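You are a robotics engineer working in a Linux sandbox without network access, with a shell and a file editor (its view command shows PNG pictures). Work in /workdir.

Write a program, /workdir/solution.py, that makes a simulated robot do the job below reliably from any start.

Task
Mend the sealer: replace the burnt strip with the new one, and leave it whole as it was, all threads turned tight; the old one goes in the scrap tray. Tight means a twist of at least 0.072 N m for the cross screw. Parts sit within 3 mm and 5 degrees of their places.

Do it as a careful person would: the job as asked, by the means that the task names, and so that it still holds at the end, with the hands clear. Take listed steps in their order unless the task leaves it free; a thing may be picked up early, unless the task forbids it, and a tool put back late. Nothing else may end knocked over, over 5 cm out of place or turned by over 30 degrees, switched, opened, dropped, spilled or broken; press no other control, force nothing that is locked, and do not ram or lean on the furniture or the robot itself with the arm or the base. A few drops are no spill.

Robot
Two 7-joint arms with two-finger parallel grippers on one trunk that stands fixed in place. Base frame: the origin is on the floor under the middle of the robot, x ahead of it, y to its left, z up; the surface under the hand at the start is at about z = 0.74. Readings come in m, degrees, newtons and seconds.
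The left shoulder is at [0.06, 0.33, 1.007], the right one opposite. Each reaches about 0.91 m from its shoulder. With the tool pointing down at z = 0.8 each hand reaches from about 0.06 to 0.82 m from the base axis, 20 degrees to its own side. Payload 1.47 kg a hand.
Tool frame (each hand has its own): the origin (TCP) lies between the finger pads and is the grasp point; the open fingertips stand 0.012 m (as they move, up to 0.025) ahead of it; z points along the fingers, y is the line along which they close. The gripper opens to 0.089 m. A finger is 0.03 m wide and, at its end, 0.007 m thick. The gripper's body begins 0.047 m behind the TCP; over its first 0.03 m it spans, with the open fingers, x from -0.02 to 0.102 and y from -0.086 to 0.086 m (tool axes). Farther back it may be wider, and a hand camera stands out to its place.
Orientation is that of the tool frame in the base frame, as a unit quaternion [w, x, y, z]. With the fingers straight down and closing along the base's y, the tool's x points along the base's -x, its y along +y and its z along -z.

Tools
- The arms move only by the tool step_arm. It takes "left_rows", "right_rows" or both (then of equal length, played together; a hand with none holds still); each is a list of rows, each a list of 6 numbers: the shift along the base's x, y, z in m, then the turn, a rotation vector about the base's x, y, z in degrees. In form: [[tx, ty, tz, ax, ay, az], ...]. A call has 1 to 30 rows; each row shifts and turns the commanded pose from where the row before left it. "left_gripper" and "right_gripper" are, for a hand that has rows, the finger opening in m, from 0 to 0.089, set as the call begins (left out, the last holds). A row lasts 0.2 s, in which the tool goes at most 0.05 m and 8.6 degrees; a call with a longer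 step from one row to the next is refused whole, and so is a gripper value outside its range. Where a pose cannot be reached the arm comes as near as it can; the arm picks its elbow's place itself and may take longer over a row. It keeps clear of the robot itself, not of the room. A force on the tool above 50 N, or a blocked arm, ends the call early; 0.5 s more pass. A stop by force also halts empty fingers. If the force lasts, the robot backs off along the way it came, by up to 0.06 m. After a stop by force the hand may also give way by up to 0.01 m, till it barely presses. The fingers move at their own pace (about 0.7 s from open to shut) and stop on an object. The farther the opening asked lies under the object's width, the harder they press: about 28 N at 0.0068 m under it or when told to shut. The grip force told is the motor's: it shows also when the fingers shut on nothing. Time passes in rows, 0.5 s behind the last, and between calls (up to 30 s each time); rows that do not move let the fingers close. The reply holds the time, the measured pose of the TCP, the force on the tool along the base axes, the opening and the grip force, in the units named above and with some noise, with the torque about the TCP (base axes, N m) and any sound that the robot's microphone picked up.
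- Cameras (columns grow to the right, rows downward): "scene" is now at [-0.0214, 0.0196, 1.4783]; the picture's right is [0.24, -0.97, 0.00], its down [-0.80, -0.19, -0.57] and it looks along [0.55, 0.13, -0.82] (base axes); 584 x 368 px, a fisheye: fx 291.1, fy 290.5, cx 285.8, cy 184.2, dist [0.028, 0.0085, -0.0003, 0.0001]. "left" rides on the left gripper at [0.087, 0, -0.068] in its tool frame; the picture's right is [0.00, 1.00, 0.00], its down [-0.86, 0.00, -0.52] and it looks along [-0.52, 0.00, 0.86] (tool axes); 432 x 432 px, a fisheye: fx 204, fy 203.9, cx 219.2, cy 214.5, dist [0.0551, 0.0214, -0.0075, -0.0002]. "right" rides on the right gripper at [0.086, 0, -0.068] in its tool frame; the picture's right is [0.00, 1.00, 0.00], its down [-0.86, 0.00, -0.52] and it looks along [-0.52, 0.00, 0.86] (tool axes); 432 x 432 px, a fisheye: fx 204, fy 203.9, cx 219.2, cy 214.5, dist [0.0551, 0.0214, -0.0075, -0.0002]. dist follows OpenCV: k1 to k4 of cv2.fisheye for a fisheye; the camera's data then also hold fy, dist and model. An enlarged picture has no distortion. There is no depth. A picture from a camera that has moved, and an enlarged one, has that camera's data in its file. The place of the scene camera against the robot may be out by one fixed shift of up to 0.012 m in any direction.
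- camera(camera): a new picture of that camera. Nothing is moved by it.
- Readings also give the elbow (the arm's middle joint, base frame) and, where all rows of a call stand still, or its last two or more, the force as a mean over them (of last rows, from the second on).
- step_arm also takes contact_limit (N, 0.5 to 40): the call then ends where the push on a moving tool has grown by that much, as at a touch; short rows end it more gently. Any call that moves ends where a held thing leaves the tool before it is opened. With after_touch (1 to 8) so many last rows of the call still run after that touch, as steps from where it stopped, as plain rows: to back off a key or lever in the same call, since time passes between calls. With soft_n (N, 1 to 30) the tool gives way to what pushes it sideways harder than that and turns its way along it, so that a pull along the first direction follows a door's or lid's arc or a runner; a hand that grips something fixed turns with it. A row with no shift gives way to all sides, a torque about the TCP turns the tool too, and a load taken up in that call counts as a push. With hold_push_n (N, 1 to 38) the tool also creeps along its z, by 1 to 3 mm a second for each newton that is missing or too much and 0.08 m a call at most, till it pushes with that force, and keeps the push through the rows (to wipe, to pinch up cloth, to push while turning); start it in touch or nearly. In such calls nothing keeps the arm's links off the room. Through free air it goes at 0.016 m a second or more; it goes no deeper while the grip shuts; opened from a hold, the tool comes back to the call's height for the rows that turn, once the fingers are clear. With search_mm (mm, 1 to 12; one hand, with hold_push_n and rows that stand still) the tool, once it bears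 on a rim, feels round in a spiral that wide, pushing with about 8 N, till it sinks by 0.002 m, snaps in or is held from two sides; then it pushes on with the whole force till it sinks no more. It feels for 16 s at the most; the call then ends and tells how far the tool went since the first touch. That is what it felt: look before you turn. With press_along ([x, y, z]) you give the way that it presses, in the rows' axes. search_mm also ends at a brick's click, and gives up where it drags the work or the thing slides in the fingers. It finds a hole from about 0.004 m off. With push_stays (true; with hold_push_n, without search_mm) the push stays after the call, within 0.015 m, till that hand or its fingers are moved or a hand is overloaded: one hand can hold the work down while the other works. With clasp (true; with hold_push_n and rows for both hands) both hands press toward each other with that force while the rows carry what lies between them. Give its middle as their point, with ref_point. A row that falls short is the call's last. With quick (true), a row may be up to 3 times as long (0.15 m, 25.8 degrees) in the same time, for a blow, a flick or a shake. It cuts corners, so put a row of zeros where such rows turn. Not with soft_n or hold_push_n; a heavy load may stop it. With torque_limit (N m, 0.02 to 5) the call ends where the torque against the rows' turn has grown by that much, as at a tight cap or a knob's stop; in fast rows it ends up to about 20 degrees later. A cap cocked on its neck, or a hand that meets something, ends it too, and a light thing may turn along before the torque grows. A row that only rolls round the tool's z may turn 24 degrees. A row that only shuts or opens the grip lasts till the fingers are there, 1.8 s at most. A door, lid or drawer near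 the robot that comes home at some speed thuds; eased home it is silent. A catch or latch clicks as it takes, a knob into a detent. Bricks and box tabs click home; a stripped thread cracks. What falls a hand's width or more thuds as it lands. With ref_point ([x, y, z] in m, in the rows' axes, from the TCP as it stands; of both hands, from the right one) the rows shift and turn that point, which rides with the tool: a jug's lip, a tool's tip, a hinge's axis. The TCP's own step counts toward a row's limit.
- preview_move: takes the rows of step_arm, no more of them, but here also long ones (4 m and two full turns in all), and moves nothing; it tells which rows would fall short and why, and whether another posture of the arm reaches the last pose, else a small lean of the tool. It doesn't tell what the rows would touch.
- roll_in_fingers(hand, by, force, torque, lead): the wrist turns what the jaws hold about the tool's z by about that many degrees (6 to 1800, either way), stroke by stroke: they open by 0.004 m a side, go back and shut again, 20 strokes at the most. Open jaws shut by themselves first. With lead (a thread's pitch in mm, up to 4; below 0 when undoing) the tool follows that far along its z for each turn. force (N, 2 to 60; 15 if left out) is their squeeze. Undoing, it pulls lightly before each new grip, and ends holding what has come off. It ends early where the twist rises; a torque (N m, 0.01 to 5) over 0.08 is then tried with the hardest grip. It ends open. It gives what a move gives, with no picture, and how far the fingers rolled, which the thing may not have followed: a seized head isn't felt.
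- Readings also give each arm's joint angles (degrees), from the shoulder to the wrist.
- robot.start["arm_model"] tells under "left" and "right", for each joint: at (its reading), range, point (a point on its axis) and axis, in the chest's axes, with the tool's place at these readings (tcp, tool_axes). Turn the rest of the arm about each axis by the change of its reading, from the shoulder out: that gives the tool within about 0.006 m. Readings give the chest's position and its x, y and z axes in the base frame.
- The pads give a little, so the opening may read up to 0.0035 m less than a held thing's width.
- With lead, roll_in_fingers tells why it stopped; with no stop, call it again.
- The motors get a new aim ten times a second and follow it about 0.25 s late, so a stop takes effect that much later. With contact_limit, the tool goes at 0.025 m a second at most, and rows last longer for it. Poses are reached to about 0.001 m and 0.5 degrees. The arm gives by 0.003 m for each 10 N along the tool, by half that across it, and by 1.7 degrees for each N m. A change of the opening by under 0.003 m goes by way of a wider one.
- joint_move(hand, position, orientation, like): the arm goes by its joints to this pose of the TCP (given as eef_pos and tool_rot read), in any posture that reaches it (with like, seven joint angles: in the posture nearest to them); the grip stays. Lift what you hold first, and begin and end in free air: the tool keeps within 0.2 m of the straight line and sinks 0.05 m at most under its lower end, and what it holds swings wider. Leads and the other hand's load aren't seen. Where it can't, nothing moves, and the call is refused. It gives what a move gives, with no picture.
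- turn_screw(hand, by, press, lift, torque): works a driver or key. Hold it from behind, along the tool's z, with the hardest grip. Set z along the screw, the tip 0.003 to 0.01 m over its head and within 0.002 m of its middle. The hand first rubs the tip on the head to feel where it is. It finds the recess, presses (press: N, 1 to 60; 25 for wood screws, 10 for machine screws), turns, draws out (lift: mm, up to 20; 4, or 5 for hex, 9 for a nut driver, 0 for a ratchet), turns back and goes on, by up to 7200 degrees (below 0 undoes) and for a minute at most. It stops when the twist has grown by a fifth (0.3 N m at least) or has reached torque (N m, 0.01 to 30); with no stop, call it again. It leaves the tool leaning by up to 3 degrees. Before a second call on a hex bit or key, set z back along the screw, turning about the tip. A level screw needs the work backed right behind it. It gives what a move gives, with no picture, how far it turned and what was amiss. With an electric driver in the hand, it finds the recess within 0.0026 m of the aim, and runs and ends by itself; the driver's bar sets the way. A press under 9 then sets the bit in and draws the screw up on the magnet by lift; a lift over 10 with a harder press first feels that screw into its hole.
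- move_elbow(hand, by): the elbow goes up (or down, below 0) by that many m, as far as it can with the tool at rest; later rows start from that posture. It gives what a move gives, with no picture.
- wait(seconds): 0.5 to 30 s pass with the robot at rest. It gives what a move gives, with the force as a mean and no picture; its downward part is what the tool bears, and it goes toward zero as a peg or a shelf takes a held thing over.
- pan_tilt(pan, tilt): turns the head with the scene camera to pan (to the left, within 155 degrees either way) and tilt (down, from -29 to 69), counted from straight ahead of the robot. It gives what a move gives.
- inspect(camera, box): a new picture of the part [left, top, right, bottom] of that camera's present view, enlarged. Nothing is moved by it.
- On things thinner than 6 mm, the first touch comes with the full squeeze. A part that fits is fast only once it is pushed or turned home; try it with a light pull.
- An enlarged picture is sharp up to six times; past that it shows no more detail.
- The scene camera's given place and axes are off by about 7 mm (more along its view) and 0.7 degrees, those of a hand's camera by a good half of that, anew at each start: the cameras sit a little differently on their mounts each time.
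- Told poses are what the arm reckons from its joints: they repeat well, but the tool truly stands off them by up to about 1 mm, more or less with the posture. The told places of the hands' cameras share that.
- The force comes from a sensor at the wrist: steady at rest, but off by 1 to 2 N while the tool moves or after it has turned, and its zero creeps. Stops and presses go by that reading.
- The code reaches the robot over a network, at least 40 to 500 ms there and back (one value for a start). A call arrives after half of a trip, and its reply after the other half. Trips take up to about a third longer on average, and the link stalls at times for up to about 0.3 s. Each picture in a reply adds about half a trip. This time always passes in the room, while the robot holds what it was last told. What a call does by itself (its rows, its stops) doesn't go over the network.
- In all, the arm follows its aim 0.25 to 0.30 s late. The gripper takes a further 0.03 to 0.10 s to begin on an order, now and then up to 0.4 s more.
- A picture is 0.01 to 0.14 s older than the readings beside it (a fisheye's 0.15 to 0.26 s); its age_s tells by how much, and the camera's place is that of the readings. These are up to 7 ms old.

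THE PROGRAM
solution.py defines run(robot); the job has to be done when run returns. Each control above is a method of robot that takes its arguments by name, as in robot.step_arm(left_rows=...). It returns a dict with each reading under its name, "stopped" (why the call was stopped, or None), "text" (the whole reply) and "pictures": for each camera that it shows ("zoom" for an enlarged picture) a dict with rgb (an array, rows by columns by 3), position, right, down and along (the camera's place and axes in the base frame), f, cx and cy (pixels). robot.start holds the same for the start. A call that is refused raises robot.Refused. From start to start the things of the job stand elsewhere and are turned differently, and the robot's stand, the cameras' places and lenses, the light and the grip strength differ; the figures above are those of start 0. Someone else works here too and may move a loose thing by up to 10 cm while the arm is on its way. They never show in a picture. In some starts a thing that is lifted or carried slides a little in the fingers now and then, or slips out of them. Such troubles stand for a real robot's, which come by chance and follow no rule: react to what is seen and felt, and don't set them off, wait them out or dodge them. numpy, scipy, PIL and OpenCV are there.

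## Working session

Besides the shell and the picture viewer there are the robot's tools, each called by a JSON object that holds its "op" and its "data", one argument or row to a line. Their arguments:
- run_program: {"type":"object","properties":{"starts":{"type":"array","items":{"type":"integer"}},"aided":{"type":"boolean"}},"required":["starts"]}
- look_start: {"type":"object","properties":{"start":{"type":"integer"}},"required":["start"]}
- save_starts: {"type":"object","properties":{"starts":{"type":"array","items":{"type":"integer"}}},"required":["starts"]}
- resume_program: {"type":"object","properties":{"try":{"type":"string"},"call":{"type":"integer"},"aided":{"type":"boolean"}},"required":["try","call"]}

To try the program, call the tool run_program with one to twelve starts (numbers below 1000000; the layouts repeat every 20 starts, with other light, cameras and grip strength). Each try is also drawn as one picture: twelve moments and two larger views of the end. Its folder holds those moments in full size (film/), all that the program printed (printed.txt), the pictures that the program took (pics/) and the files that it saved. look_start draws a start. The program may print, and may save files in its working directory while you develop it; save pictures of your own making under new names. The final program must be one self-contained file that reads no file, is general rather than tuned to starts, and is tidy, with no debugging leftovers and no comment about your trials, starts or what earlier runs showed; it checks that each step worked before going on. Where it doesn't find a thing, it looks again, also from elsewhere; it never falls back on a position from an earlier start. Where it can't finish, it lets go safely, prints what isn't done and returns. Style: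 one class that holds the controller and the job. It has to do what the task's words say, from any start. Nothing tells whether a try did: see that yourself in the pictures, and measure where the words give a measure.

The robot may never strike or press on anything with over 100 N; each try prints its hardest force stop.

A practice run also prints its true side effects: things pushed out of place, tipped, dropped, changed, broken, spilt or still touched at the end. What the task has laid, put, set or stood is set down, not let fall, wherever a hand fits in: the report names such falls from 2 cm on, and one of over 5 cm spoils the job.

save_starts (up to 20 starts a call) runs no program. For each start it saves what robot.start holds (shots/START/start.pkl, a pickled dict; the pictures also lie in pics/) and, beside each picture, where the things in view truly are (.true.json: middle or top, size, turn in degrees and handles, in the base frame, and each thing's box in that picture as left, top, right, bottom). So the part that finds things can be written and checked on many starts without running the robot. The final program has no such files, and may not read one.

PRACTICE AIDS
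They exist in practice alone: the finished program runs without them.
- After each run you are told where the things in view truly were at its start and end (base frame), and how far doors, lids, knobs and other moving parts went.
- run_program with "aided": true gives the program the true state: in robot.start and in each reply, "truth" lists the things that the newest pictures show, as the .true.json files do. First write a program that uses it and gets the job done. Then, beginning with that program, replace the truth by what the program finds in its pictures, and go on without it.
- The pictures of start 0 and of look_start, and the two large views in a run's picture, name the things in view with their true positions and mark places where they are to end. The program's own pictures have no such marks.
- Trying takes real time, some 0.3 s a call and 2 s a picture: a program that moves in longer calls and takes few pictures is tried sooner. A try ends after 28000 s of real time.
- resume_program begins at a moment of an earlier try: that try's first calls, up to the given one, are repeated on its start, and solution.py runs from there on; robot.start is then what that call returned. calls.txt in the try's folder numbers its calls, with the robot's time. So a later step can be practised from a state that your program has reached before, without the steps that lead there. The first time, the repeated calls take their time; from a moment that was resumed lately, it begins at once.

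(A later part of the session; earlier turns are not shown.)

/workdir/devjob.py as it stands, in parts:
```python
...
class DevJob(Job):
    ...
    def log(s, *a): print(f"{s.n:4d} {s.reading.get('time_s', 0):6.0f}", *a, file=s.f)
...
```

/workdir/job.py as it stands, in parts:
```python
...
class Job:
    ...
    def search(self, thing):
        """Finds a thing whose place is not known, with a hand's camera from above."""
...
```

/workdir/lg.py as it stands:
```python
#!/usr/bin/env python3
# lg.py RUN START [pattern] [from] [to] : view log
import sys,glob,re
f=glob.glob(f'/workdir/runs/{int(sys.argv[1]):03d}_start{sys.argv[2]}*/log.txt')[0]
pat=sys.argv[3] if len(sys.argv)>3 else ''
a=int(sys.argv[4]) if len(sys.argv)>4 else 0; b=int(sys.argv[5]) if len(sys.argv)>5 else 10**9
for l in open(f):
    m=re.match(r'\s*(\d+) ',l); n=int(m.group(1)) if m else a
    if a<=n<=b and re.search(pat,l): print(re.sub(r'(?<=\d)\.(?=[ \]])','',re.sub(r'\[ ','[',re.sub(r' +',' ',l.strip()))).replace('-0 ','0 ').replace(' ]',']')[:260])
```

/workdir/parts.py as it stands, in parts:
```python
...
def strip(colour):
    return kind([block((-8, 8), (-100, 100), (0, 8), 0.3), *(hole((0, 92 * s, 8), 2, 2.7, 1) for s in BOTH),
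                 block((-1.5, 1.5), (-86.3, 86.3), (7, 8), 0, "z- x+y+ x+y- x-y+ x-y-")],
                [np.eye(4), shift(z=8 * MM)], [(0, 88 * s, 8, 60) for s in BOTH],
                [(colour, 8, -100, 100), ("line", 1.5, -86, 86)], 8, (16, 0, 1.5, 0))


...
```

```bash
cd /workdir && for s in 122 123 125 126; do echo "== $s"; for n in $(./lg.py 34 $s 'TROUBLE.*slipped' | cut -d' ' -f1); do ./lg.py 34 $s 'step_|TROUBLE' $((n-2)) $n | cut -c1-120; ./lg.py 34 $s 'SPOT|truth' $n $((n+60)) | head -5| cut -c1-130; done; done; echo; ./lg.py 34 133 'step_ l|TROUBLE' 414 440 | cut -c1-100; echo; ./lg.py 34 126 'step_ l|TROUBLE' 640 670 | cut -c1-100; ./lg.py 34 125 'step_|TROUBLE|fit' 335 372 | cut -c1-130
```

```text
== 122
655 1378 TROUBLE the left screw does not come free
656 1384 step_ r 23 [329.3 -501.9 1050.4] [0.1 -0.1 -90] F [0.1, -0.1, 0.0] w 14.5 [35, -52, -44, 130, -33, 92, -87]
657 1386 step_ l 5 [412 365.4 1034.4] [0 0.2 24.6] F [0.1, -0.3, 0.3] w 0.0
657 1386 TROUBLE the driver slipped out of the fingers
666 1391 SPOT driver left [-167.81 238.95 -46.8 -3.54 1.71 -51.61]
666 1391 truth cross screwdriver [-130 273 -49] yaw 42.0 tilt 79 z [-75 -24]
713 1480 truth cross screwdriver [81 4 90] yaw -100.0 tilt 86 z [-13 193]
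== 123
628 1412 step_ r 1 [341.5 -320.7 807.2] [0.9 1.5 -89.8] F [0.1, 0.3, -0.2] w 8.7
629 1415 step_ r 16 [342.3 -321.7 798.5] [0.9 1.5 -89.8] F [-0.1, 0.5, -0.1] w 0.0 [35, -20, -39, 165, -20, 32, -75] sto
629 1415 TROUBLE the left screw slipped out of the fingers
645 1427 SPOT left screw right False
== 125
317 619 step_ l 1 [482.1 -9.3 969.5] [0 0 90] F [0.0, -0.1, -0.7] w 28.9
318 621 step_ l 6 [416.3 -117.6 1001.6] [0 0 90] F [-1.1, -0.4, 0.2] w 0.0 stopped in row 6 (left hand): the held thing 
318 621 TROUBLE the driver slipped out of the fingers
326 632 SPOT driver right [75.28 -155.32 -46.8 -3.8 0.17 -5.2]
326 632 truth cross screwdriver [83 -107 -50] yaw 81.0 tilt 101 z [-76 -23]
== 126
640 1668 step_ l 2 [452 149.5 1036.5] [-0.1 0.3 90.2] F [-0.2, 0.3, -0.8] w 29.3
641 1671 step_ l 10 [413.2 364.9 1037] [-0.1 -0.2 25.3] F [0.3, -2.0, -0.7] w 29.3
642 1675 step_ l 14 [412.7 365 971.8] [0.1 -0.3 25.2] F [0.1, 0.0, -0.3] w 0.0 stopped in row 14 (left hand): the held t
642 1675 TROUBLE the driver slipped out of the fingers
663 1707 truth cross screw [0 117 4] yaw 29.0 tilt 0 z [-4 12]

415 923 step_ l 2 [452.6 196.9 1036.7] [-0.1 0.1 90] F [0.4, 0.2, -0.9] w 28.8
416 926 step_ l 10 [413.3 417.1 1036.7] [-0.2 0.2 25.4] F [0.0, 0.0, -1.3] w 28.8
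417 929 step_ l 14 [413.2 416.6 967.4] [0 0.2 25.5] F [-0.2, 0.2, 0.5] w 19.5
436 954 TROUBLE the right screw does not come free
438 961 step_ l 5 [412.8 416 1034.2] [0 0.2 25.5] F [-0.2, 0.3, -1.0] w 19.5
439 964 step_ l 12 [533 86.8 1034.5] [0 0.1 90.2] F [0.1, -0.2, -0.5] w 19.5
440 968 step_ l 17 [533.5 87.5 967.3] [-0.3 0.1 90] F [0.5, -0.2, 0.2] w 19.5 [-5, 14, 36, 102, -9, 
440 968 TROUBLE the left hand has met something on its way

640 1668 step_ l 2 [452 149.5 1036.5] [-0.1 0.3 90.2] F [-0.2, 0.3, -0.8] w 29.3
641 1671 step_ l 10 [413.2 364.9 1037] [-0.1 -0.2 25.3] F [0.3, -2.0, -0.7] w 29.3
642 1675 step_ l 14 [412.7 365 971.8] [0.1 -0.3 25.2] F [0.1, 0.0, -0.3] w 0.0 stopped in row 14 (le
642 1675 TROUBLE the driver slipped out of the fingers
643 1678 step_ l 10 [329 500.5 1050] [-0.1 0 90.2] F [0.0, 1.9, -0.3] w 0.0
663 1707 TROUBLE the left screw does not come free
337 654 fit65 driver 0.92 moved [0.02 0.05 0 0 -0.01 0.09] at [74.01 -155.29 -46.8 -3.8 0.18 -5.28]
338 657 step_ r 6 [478.9 -132.4 835.1] [-3.1 -2.8 -95.2] F [0.1, 0.2, 0.4] w 43.3
339 659 step_ r 5 [478.7 -130.1 855.4] [-3.1 -2.8 -95.3] F [-0.2, -0.3, -0.1] w 43.3
340 660 step_ r 1 [479 -130.3 855.4] [-3.1 -2.8 -95.3] F [0.1, 0.0, -0.1] w 43.3
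344 661 fit66 driver 0.92 moved [-0.01 0.07 0 0 0.01 -0.08] at [74 -155.22 -46.8 -3.8 0.18 -5.36]
345 666 step_ r 12 [479.1 -134 815.5] [-3.4 -2.7 -95.3] F [-0.7, 0.4, 0.6] w 43.7 stopped in row 12 (right hand): TOUCH;
349 667 fit67 driver 0.91 moved [0.01 0.29 0.02 0 0 0.07] at [74.04 -154.94 -46.8 -3.8 0.18 -5.29]
350 670 step_ r 6 [479 -132.6 834.8] [-3.1 -2.8 -95.3] F [0.6, -0.2, 0.3] w 43.3
351 672 step_ r 5 [479.1 -130.5 855.3] [-2.8 -3.2 -95.3] F [-0.2, -0.3, -0.4] w 43.3
352 673 step_ r 1 [479.2 -130.5 855.1] [-2.8 -3.2 -95.3] F [-0.1, -0.3, -0.3] w 43.3
356 675 fit68 driver 0.89 moved [-0.19 -0.25 -0.02 0 0 -0.06] at [73.83 -155.17 -46.8 -3.8 0.18 -5.35]
357 679 step_ r 12 [479.6 -133.4 815.2] [-3 -3.1 -95.3] F [0.4, 0.1, 1.1] w 43.3 stopped in row 12 (right hand): TOUCH;
361 681 fit69 driver 0.91 moved [0.44 0.04 0 0 -0.01 0.14] at [74.27 -155.17 -46.8 -3.8 0.17 -5.22]
362 684 step_ r 5 [478.7 -132.2 835.6] [-2.8 -3.1 -95.3] F [0.2, 0.0, 0.2] w 43.3
363 686 step_ r 5 [478.8 -131.4 855.4] [-3.2 -2.8 -95.8] F [-0.5, -0.3, 0.0] w 43.3
364 687 step_ r 1 [478.7 -131.4 855.2] [-3.2 -2.8 -95.8] F [-0.4, -0.2, 0.0] w 43.3
368 688 fit70 driver 0.83 moved [-0.26 -0.29 -0.02 0 0.01 -0.1] at [73.99 -155.43 -46.8 -3.8 0.18 -5.31]
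369 693 step_ r 12 [478.8 -134.8 815.1] [-3.4 -2.7 -95.6] F [-0.4, 0.2, 1.2] w 43.7 stopped in row 12 (right hand): TOUCH;
```

```bash
cd /workdir && n=$(./lg.py 34 135 'STEP 12' | cut -d' ' -f1); ./lg.py 34 135 'fit|TROUBLE|RELEASED|truth strip cover|TOUCH|went|STEP' $((n+18)) 870 | cut -c1-175; echo; ./lg.py 34 121 'fit|TROUBLE|RELEASED|TOUCH|went|truth' 1075 1105 | cut -c1-175
```

```text
808 1982 fit150 cover H 0.75 moved [-0.01 0.09 0.14 0.1 -0.09 0.09] at [-0.39 -0.57 48.16 0.15 -0.09 0.03]
808 1982 fit151 body 0.91 moved [0.61 0.07 0 0 0 0.07] at [503.91 -18.68 814 0 0 0.14]
815 1990 fit152 cover H 0.85 moved [0.02 -0.02 0.42 -0.29 -0.07 0.04] at [-0.21 -0.31 13.44 -0.12 -0.14 0]
815 1990 fit153 body 0.91 moved [-0.11 -0.01 0 0 0 0] at [503.8 -18.69 814 0 0 0.15]
817 1998 step_ r 14 [504.1 -6.8 841.7] [0.1 0.1 -90] F [-0.7, -0.1, 0.9] w 28.0 stopped in row 14 (right hand): TOUCH;
821 1999 fit154 cover H 0.75 moved [-0.05 -0.01 -0.39 0.21 0.05 -0.05] at [0.25 -0.63 -0.24 0.14 -0.1 -0.06]
828 2007 fit155 cover 0.77 moved [-0.17 -0.66 0 0 0 -0.08] at [-0.17 -0.66 0 0 0 -0.08]
828 2007 RELEASED cover [-0.17 -0.66 0 0 0 -0.08]
828 2007 truth strip cover [-2 -2 6] yaw -90.0 tilt 0 z [0 12]
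828 2007 STEP 13 set the left screw in real 2541
833 2016 fit156 left screw 0.87 moved [0.1 -0.07 0 0 0 -0.04] at [-60.3 -305.26 -46 0 0 0.34]
836 2021 fit157 left screw 0.97 moved [-0.06 0.16 0 0 0 -0.01] at [-60.36 -305.1 -46 0 0 0.33]
840 2026 fit158 left screw 0.98 moved [-0.21 -0.2 0 0 0 -0.03] at [-60.57 -305.3 -46 0 0 0.3]
851 2040 fit159 left screw H 0.89 moved [-0.01 0.33 -0.02 -1.17 0.13 0] at [-0.39 117.92 53.19 -1.14 0.19 -0.09]
851 2040 fit160 body 0.83 moved [0.63 -0.04 0 0 0 0.06] at [503.93 -18.8 814 0 0 0.13]
857 2048 fit161 left screw H 0.93 moved [0 0.06 0.01 0.32 -0.15 0] at [-0.56 117.45 18.01 0.18 0.03 -0.12]
857 2048 fit162 body 0.77 moved [-0.07 -0.14 0 0 0 0] at [503.86 -18.94 814 0 0 0.13]
859 2053 step_ r 11 [503.8 104.4 853.9] [0.5 0.6 -90] F [0.1, -0.2, 0.5] w 8.8 stopped in row 6 (right hand): TOUCH;
860 2070 step_ r 1 [502.3 102.3 849.8] [0.8 0 -89.2] F [1.2, 2.1, 7.2] w 8.8 the right tool went since the first touch: [-0.0018, -0.0022, -0.0042]
862 2072 fit163 left screw H 0.95 moved [-0.02 -0.69 0 1.69 -0.64 0] at [-1.3 115.02 10.41 1.57 -1.04 0.88]
863 2074 TROUBLE the left screw stopped 2.4 mm short of its place

1083 2457 fit199 arm H 1.00 moved [0.1 1.27 -0.41 0.03 0.06 -0.09] at [-91.11 -4.6 62.4 -0.1 0.01 0.08]
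1083 2457 fit200 body 0.93 moved [0.14 -0.57 0 0 0 -0.06] at [401.89 78.66 814 0 0 -0.04]
1088 2466 fit201 arm H 1.00 moved [0.02 -0.23 0.15 -0.11 -0.05 0.03] at [-0.41 -6.56 27.46 -0.2 -0.44 0.17]
1090 2472 step_ l 26 [401.1 52.4 874.1] [0.5 -0.1 90.2] F [0.4, -0.4, -1.6] w 26.0 [15, 2, 24, 131, -2, 47, -50] stopped in row 17 (left hand): TOUCH;
1091 2491 step_ l 1 [399.5 50.5 862.9] [-0.3 0 89.2] F [0.9, -1.8, 6.6] w 26.0 the left tool went since the first touch: [-0.0029, -0.0015, -0.0009]
1094 2492 fit202 arm H 1.00 moved [-0.02 0.05 0.44 -0.24 -0.06 0.04] at [-3.03 -7.68 0.12 -0.38 -0.29 -0.81]
1095 2495 step_ l 12 [398.3 51.8 863] [-0.4 0.1 89] F [-0.1, 0.9, -0.4] w 26.0 stopped in row 3 (left hand): TOUCH;
1103 2501 fit203 arm 0.88 moved [-3.53 -6.85 0 0 0 -0.89] at [-3.53 -6.85 0 0 0 -0.89]
1103 2501 RELEASED arm [-3.53 -6.85 0 0 0 -0.89]
1103 2501 truth sealer arm [-3 -9 37] yaw -91.0 tilt 0 z [16 59]
1103 2501 TROUBLE the arm does not sit right
```

```bash
cd /workdir && cat > ins.py <<'EOF'
#!/usr/bin/env python3
# fits at insertions: last in-hand pose before and after the descent
import sys,glob,re
for run in sys.argv[1:]:
  for f in sorted(glob.glob(f'/workdir/runs/{int(run):03d}_start*/log.txt')):
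    L=[re.sub(r'(?<=\d)\.(?=[ \]])','',re.sub(r'\[ ','[',re.sub(r' +',' ',l.strip()))) for l in open(f)]; st=f.split('start')[1].split('/')[0]; step=''; H=[]; went=''; taps=0
    for i,l in enumerate(L):
        if 'STEP' in l: step=l; H=[]; went=''
        m=re.search(r'fit\d+ (.*?) H ([\d.]+) moved .* at \[(.*?)\]',l)
        if m: H.append(m); taps=0 if len(H)<3 else taps
        if 'TOUCH' in l: taps+=1
        if 'went since' in l: went+=re.search(r'touch: (\[.*?\])',l).group(1)
        if ('RELEASED' in l or 'TROUBLE' in l) and re.search('set the|take out|pin in',step) and len(H)>1 and 'driver' not in l:
            f=lambda m:' '.join(f'{float(x):.1f}' for x in m.group(3).split())
            print(st,step.split()[3],H[-1].group(1),'| pre',f(H[-2]),'| post',f(H[-1]),'|',taps,went,l[l.index('[' if 'RELEASED' in l else 'TROUBLE'):][:50]); H=[]; went=''
EOF
chmod +x ins.py; ./ins.py 34 | sort -k2,2n -k1,1n | cut -c1-190
```

```text
121 7 right screw | pre -60.0 -259.8 -30.1 0.3 -0.3 0.3 | post -59.5 -261.6 -44.3 -0.3 0.6 0.2 | 1 [0.0004, -0.0018, 0.0] [0.41 -1.17 0 0 0 -0.03]
122 7 driver | pre 79.6 14.8 140.1 -88.8 -24.8 25.9 | post 78.1 12.3 139.9 -88.5 -25.0 25.7 | 1  [0.23 -0.01 0 0 0 -0.1 ]
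122 7 right screw | pre -60.1 -259.6 -29.9 0.2 -0.1 0.1 | post -60.0 -259.6 -44.9 -0.6 0.0 -0.4 | 1  [0.14 0.42 0 0 0 -0 ]
123 7 driver | pre 81.1 8.7 140.7 -31.3 -109.3 107.7 | post 78.5 7.5 140.3 -31.1 -109.4 108.5 | 3  [-0.16 0.31 0 0 0 -0.03]
123 7 right screw | pre -59.9 -258.7 -30.1 -0.2 -0.2 0.0 | post -59.8 -259.7 -45.1 -0.9 -0.0 0.6 | 1 [-0.0005, -0.0003, -0.0101] [-0.16 0.63 0 0 0 -0.01]
124 7 right screw | pre -60.3 -260.4 -29.2 -0.3 -0.1 0.2 | post -59.4 -260.4 -44.7 -0.4 -0.0 0.2 | 1  [-0.03 -0.32 0 0 0 -0.01]
126 7 right screw | pre -59.2 -260.2 -30.7 0.0 -0.3 0.1 | post -59.1 -260.6 -43.0 -0.5 0.2 0.1 | 1  [1.06 0.33 0 0 0 -0.01]
128 7 right screw | pre -60.0 -259.7 -30.2 -0.2 0.1 0.2 | post -60.1 -259.7 -45.3 -0.3 0.2 1.6 | 1 [-0.0007, -0.0001, -0.0104] [0.07 0.85 0 0 0 0.01]
129 7 right screw | pre -58.2 -260.0 -29.2 0.0 0.0 0.0 | post -58.2 -260.6 -45.6 -0.8 0.1 0.5 | 1  [0.5 0.39 0 0 0 -0.02]
135 7 right screw | pre -59.7 -260.1 -30.5 0.3 -0.2 0.1 | post -59.6 -260.3 -45.9 -0.4 -0.1 0.2 | 1  [0.67 0.15 0 0 0 -0.01]
121 8 left screw | pre -59.4 -305.2 -29.6 0.5 0.2 0.1 | post -59.8 -305.4 -45.4 -0.5 -0.1 0.1 | 1  [0.86 0.41 0 0 0 -0 ]
122 8 left screw | pre -59.9 -304.4 -30.1 0.6 -0.2 0.4 | post -59.6 -305.9 -44.8 9.0 0.3 0.6 | 2 [0.0, -0.0026, 0.0] [0.22 -0.8 0 0 0 -0.03]
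123 8 left screw | pre -60.3 -305.8 5.3 -1.6 -0.6 0.1 | post -60.3 -304.6 -29.4 -0.1 -0.2 0.1 | 0  TROUBLE the left screw slipped out of the fingers
124 8 left screw | pre -59.5 -305.6 -29.7 0.1 -0.1 0.6 | post -60.2 -306.0 -44.8 0.3 0.0 0.6 | 1  [-0.24 -0.48 0 0 0 -0.01]
126 8 driver | pre 81.1 12.6 140.3 -87.9 -25.4 25.7 | post 79.3 11.7 139.9 -87.1 -25.9 25.5 | 1  [0.16 -0.02 0 0 0 0 ]
128 8 left screw | pre -59.7 -304.0 -29.8 0.4 -0.2 0.1 | post -61.1 -305.4 -45.1 -0.7 -0.5 -2.2 | 1 [-0.0009, -0.0012, 0.0001] [-1.2 -0.31 0 0 0 -0 ]
129 8 left screw | pre -58.1 -305.5 -29.8 0.2 -0.2 0.5 | post -57.6 -305.7 -45.5 0.1 -0.1 0.5 | 1  [0.93 0.25 0 0 0 -0 ]
135 8 left screw | pre -60.8 -306.3 -29.8 0.3 0.1 0.3 | post -59.9 -305.5 -44.6 -0.3 0.1 0.4 | 1  [-0.29 0.22 0 0 0 -0 ]
121 11 new strip | pre -0.6 0.6 10.6 0.3 -0.2 -0.2 | post -0.5 0.3 2.0 0.3 0.2 0.1 | 1  [-0.24 0.55 0 0 0 0.13]
122 11 new strip | pre -0.2 0.3 10.2 -0.0 -0.0 0.1 | post 0.3 0.5 0.9 0.1 -0.1 -0.1 | 1  [0.63 0.64 0 0 0 -0.01]
124 11 new strip | pre -0.2 -0.9 10.0 -0.2 -0.2 0.3 | post -0.1 -0.7 1.3 0.3 -0.2 0.1 | 1  [0.3 -0.75 0 0 0 0 ]
128 11 new strip | pre 0.1 0.6 10.1 0.3 -0.2 0.5 | post 0.1 0.4 0.9 0.3 -0.3 0.4 | 1  [0.27 0.53 0 0 0 0.33]
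129 11 new strip | pre 0.0 -0.2 9.8 0.3 -0.0 0.3 | post 0.0 -0.1 1.4 0.0 -0.1 -0.1 | 1  [0.26 0.12 0 0 0 -0.1 ]
135 11 new strip | pre -0.1 -0.3 9.8 0.0 -0.3 0.1 | post -0.0 -0.5 1.1 0.2 -0.3 0.1 | 1  [-0.29 -0.17 0 0 0 0.11]
121 12 cover | pre -0.3 0.3 12.9 -0.0 -0.3 0.1 | post 0.4 -0.0 0.6 0.0 0.1 -0.0 | 1  [0.55 0.19 0 0 0 -0.02]
122 12 cover | pre 0.4 0.6 12.6 -0.2 -0.0 -0.1 | post 0.5 1.0 0.2 -0.1 -0.3 -0.1 | 1  [0.78 0.9 0 0 0 -0.14]
124 12 cover | pre 0.3 -0.6 13.9 -0.1 -0.1 0.1 | post 0.5 0.2 0.6 -0.1 -0.1 -0.0 | 1  [0.5 0.07 0 0 0 -0.02]
128 12 cover | pre 0.4 1.4 13.4 -0.1 -0.1 0.0 | post 0.1 1.5 -0.2 0.1 -0.2 -0.0 | 1  [-0.04 1.4 0 0 0 -0.01]
129 12 cover | pre 0.9 0.3 13.0 0.0 -0.2 0.2 | post 0.2 -0.2 0.3 -0.1 -0.3 0.1 | 1  [0.33 -0.2 0 0 0 0.06]
135 12 cover | pre -0.2 -0.3 13.4 -0.1 -0.1 0.0 | post 0.2 -0.6 -0.2 0.1 -0.1 -0.1 | 1  [-0.17 -0.66 0 0 0 -0.08]
121 13 left screw | pre -0.2 118.4 18.0 2.3 -0.2 0.1 | post 0.3 118.0 7.7 3.1 -0.3 0.0 | 1  [0.31 0.22 0 0 0 -0 ]
122 13 left screw | pre -0.1 119.0 18.1 0.6 -0.2 -0.2 | post -0.0 117.4 7.5 3.0 -0.9 0.1 | 1 [-0.0008, -0.0031, -0.0043] [0.12 -0.01 0 0 0 -0.01]
124 13 left screw | pre -0.2 117.5 18.4 0.7 0.2 -0.0 | post 0.3 118.0 8.1 2.0 0.1 0.0 | 1  [0.19 -0.22 0 0 0 0.04]
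128 13 left screw | pre 0.7 117.0 52.8 -0.8 -0.7 -0.1 | post 0.3 120.4 17.7 16.0 0.5 0.3 | 0  TROUBLE the right arm fell short of its aim
129 13 left screw | pre -0.3 117.5 18.0 0.7 -0.1 0.0 | post -0.3 117.1 7.1 -0.7 -0.3 -0.4 | 1 [-0.0002, -0.0014, -0.0044] [-0.12 0.2 0 0 0 -0.02]
135 13 left screw | pre -0.0 118.2 18.2 0.6 0.0 0.1 | post -5.0 113.0 13.3 4.4 -0.8 -0.2 | 1 [-0.0062, -0.0059, -0.0001] TROUBLE the left screw stopped 5.3 mm short of its
135 13 left screw | pre -0.6 117.5 18.0 0.2 0.0 -0.1 | post -1.3 115.0 10.4 1.6 -1.0 0.9 | 1 [-0.0018, -0.0022, -0.0042] TROUBLE the left screw stopped 2.4 mm short of its
135 13 left screw | pre -1.0 118.0 17.9 0.1 0.3 0.2 | post -2.5 116.3 9.5 -16.5 -6.3 2.9 | 1 [-0.0031, -0.0022, -0.004] [0.74 4.98 0 0 0 0.01]
121 14 right screw | pre -0.1 -117.8 18.0 -0.4 -0.1 -0.2 | post -0.2 -118.0 7.8 0.2 0.1 0.2 | 1  [0.17 0.39 0 0 0 0.04]
122 14 right screw | pre 0.4 -117.0 18.0 0.6 0.1 -0.2 | post -0.0 -117.9 8.2 -0.5 0.1 0.2 | 1  [0.16 0.36 0 0 0 -0.04]
124 14 right screw | pre 0.1 -118.5 17.7 -0.2 -0.2 -0.1 | post 0.0 -117.5 8.5 0.2 -0.1 -0.1 | 1  [-0.04 0.37 0 0 0 -0.05]
129 14 right screw | pre -0.0 -118.2 18.1 -0.6 -0.7 0.2 | post -0.0 -118.3 7.8 -1.2 0.1 0.2 | 1  [0.05 0.23 0 0 0 0 ]
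121 18 arm | pre -0.4 -6.6 27.5 -0.2 -0.4 0.2 | post -3.0 -7.7 0.1 -0.4 -0.3 -0.8 | 2 [-0.0029, -0.0015, -0.0009] [-3.53 -6.85 0 0 0 -0.89]
121 18 arm | pre -0.7 -5.6 28.2 -0.2 -0.2 0.0 | post -0.8 -5.9 0.9 -0.0 -0.2 0.1 | 2  [-1.01 0.98 0 0 0 -0.05]
122 18 arm | pre -0.7 -3.9 28.2 0.3 0.2 -0.2 | post -0.3 -4.6 1.6 0.1 0.1 -0.1 | 2  [-0.87 0.84 0 0 0 -0.12]
129 18 arm | pre 1.4 -6.7 27.9 0.0 -0.1 -0.1 | post 0.9 -6.2 1.2 0.3 -0.1 -0.1 | 2  [0.39 0.52 0 0 0 -0.08]
121 19 pin | pre -68.3 152.0 32.4 -0.1 0.0 -90.2 | post -21.2 152.3 32.6 -0.7 0.7 -90.1 | 1  [-0.29 -0.7 0 0 0 0.08]
122 19 pin | pre -69.5 151.5 31.7 -0.2 0.3 -90.0 | post -21.9 151.6 33.0 -0.2 0.3 -89.8 | 1  [0.08 -0.69 0 0 0 0.43]
129 19 pin | pre -68.9 152.0 32.4 -0.0 0.0 -90.2 | post -21.0 152.6 32.6 -0.5 0.6 -90.0 | 1  [-0.23 -0.22 0 0 0 0.15]
```

```bash
cd /workdir && sed -n '1,/^def shape/p' vis.py; cat sim_arm.py
```

```text
import cv2
import numpy as np
from scipy.spatial.transform import Rotation

MM = 0.001


# ---------------------------------------------------------------- poses (4 x 4 matrices)

def shift(x=0.0, y=0.0, z=0.0):
    pose = np.eye(4)
    pose[:3, 3] = x, y, z
    return pose


def turn(x=0.0, y=0.0, z=0.0):
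    """A turn by a rotation vector in degrees."""
    pose = np.eye(4)
    pose[:3, :3] = Rotation.from_rotvec([x, y, z], degrees=True).as_matrix()
    return pose


def inv(pose):
    back = np.eye(4)
    back[:3, :3] = pose[:3, :3].T
    back[:3, 3] = -pose[:3, :3].T @ pose[:3, 3]
    return back


def nudge(pose, by):
    """The pose shifted (mm) and turned (degrees) in its own axes."""
    return pose @ shift(*np.multiply(by[:3], MM)) @ turn(*by[3:])


def raised(pose, by):
    return shift(z=by) @ pose


def apply(pose, points):
    return np.asarray(points, float) @ pose[:3, :3].T + pose[:3, 3]


def rotvec(pose):
    return Rotation.from_matrix(pose[:3, :3]).as_rotvec(degrees=True)


def apart(pose, other):
    """Where the other pose lies in the first one's axes, in mm and degrees."""
    step = inv(pose) @ other
    return np.r_[step[:3, 3] / MM, rotvec(step)]


def unit(v):
    return v / np.maximum(np.linalg.norm(v, axis=-1, keepdims=True), 1e-12)


def dot(a, b):
    return (a * b).sum(-1, keepdims=True)


def heading(pose):
    """How far the pose is turned about the vertical, in degrees, going by its y axis."""
    return np.degrees(np.arctan2(-pose[0, 1], pose[1, 1]))


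# ---------------------------------------------------------------- shapes (sizes in mm)
# A shape is a list of solids, which hide what lies behind them, and a table of points on its edges.
# A row of the table holds: the point, the edge's direction, the normals of the two faces that meet
# there, the edge's rounding, +-1 for the two flanks of a turned part, such a flank's slope, and how
# far (mm) the true edge may lie off.

EYE = np.eye(3)
SLACK = 0.12


def edge(start, end, first, second, rounding=0.0, flank=0, slope=0.0):
    start, end = np.array(start, float), np.array(end, float)
    length = np.linalg.norm(end - start)
    count = int(np.clip(length / 1.5, 3, 12 + length / 8))
    steps = (np.arange(count) + 1.0) / (count + 1)
    rows = np.tile(np.r_[start * MM, unit(end - start), first, second, rounding * MM, flank, slope, SLACK], (count, 1))
    rows[:, :3] += np.outer(steps, end - start) * MM
    rows[:, 12] += steps * length * slope * MM
    return rows


def rim(middle, axis, radius, first, second):
    """A round edge; its faces' normals are given as (along the axis, outward)."""
    angles = np.linspace(0, 2 * np.pi, int(np.clip(6 * radius, 20, 40)), endpoint=False)
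    out = np.outer(np.cos(angles), EYE[(axis + 1) % 3]) + np.outer(np.sin(angles), EYE[(axis + 2) % 3])
    faces = [along * EYE[axis] + outward * out for along, outward in (first, second)]
    return np.hstack([np.add(middle, out * radius) * MM, np.cross(EYE[axis], out), *faces,
                      np.tile((0, 0, 0, SLACK), (len(out), 1))])


def block(x, y, z, rounding=0.0, without=""):
    """A box; 'without' names faces or edges that do not show, such as "z-" or "x+y-"."""
    span, edges = np.array([x, y, z], float), []
    for a in range(3):
        b, c = sorted({0, 1, 2} - {a})
        for i, j in ((0, 0), (0, 1), (1, 0), (1, 1)):
            names = "xyz"[b] + "-+"[i], "xyz"[c] + "-+"[j]
            if not {names[0], names[1], names[0] + names[1]} & set(without.split()):
                first, second = (2 * i - 1) * EYE[b], (2 * j - 1) * EYE[c]
                corner = span[b, i] * EYE[b] + span[c, j] * EYE[c] - rounding * (first + second)
                edges.append(edge(corner + (span[a, 0] + rounding) * EYE[a],
                                  corner + (span[a, 1] - rounding) * EYE[a], first, second, rounding))
    return [((span + 0.3 * rounding * np.array([1, -1])) * MM, None)], edges


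def lathe(axis, middle, profile, rims=(), flanks=None):
    """A turned part: (place along the axis, radius) pairs, and which corners and stretches show."""
    profile = np.array(profile, float)
    places = np.add(middle, np.outer(profile[:, 0], EYE[axis]))
    steps = np.diff(profile, axis=0)
    normals = np.vstack([(-1, 0), unit(steps[:, ::-1] * (-1, 1)), (1, 0)])
    solids, edges = [], [rim(places[i], axis, profile[i, 1], normals[i], normals[i + 1]) for i in rims]
    for i in np.flatnonzero(steps[:, 0] > 0):
        across = profile[i:i + 2, 1].min() * (1 - EYE[axis])
        solids.append((np.array([places[i] - across, places[i + 1] + across]).T * MM, axis))
        if flanks is None or i in flanks:
            edges += [edge(*places[i:i + 2], np.zeros(3), np.zeros(3), profile[i, 1], side, steps[i, 1] / steps[i, 0])
                      for side in (-1, 1)]
    return solids, edges


def hole(middle, axis, radius, side):
    return [], [rim(middle, axis, radius, (side, 0), (side, 0))]


def line(start, end, face=(0, 0, 1)):
    return [], [edge(start, end, face, face)]


def bulk(x, y, z):
    """A box that only hides things."""
    return [(np.array([x, y, z], float) * MM, None)], []


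def roughly(slack, piece):
    for rows in piece[1]:
        rows[:, -1] = slack
    return piece


def shape(*pieces):
exec(open('/workdir/t0.py').read())
import kin
DOWN=turn(y=180)
def pose(h,q):
    p,R=kin.fk(h,q); T=np.eye(4); T[:3,:3]=R; T[:3,3]=p; return T
def J(h,q):
    p,R=kin.fk(h,q); cols=[]
    for i in range(7):
        d=np.zeros(7); d[i]=.01; p2,R2=kin.fk(h,q+d); cols.append(np.r_[(p2-p)*10,Rotation.from_matrix(R2@R.T).as_rotvec()]/.01)
    return np.array(cols).T
def go(h,q,G,spin=None,n=None):
    q=np.array(q,float); S=pose(h,q); way=G[:3,3]-S[:3,3]; spin=rotvec(G@inv(S)) if spin is None else np.array(spin,float)
    n=int(max(np.linalg.norm(way)/.02,np.linalg.norm(spin)/6))+1; Q=[]
    for k in range(1,n+1):
        T=turn(*spin*k/n)@S; T[:3,3]=S[:3,3]+way*k/n
        for _ in range(2):
            C=pose(h,q); q=q+np.linalg.pinv(J(h,q))@np.r_[(T-C)[:3,3]*10,np.radians(rotvec(T@inv(C)))]
        Q.append(q)
    return q,np.array(Q)
def at(x,y,z,yaw): return shift(x/1000,y/1000,z/1000)@turn(z=yaw)@DOWN
if __name__=='__main__':
    print(go('right',[56,-69,-47,127,-46,107,-72],at(401.8,-94,901,-90))[0].round(),'real [126,-50,-78,130,-52,73,-16]')
    q=go('left',[126,-60,-89,125,-36,34,-129],at(484,-79,1076,82))[0]; print(q.round(),'real [175,-45,-95,72,-47,94,-29]')
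    print(go('right',[30,-41,-20,178,-24,45,-57],at(418.8,-249.7,950.6,90),spin=(0,0,-180))[0].round(),'real [1, -19, 11, 139, 4, 60, 99]')
    print(go('right',[1, -19, 11, 139, 4, 60, 99],at(330,-500,1050,-90),spin=(0,0,180))[0].round(),'real [25, -46, -40, 131, -27, 88, -94]')
```

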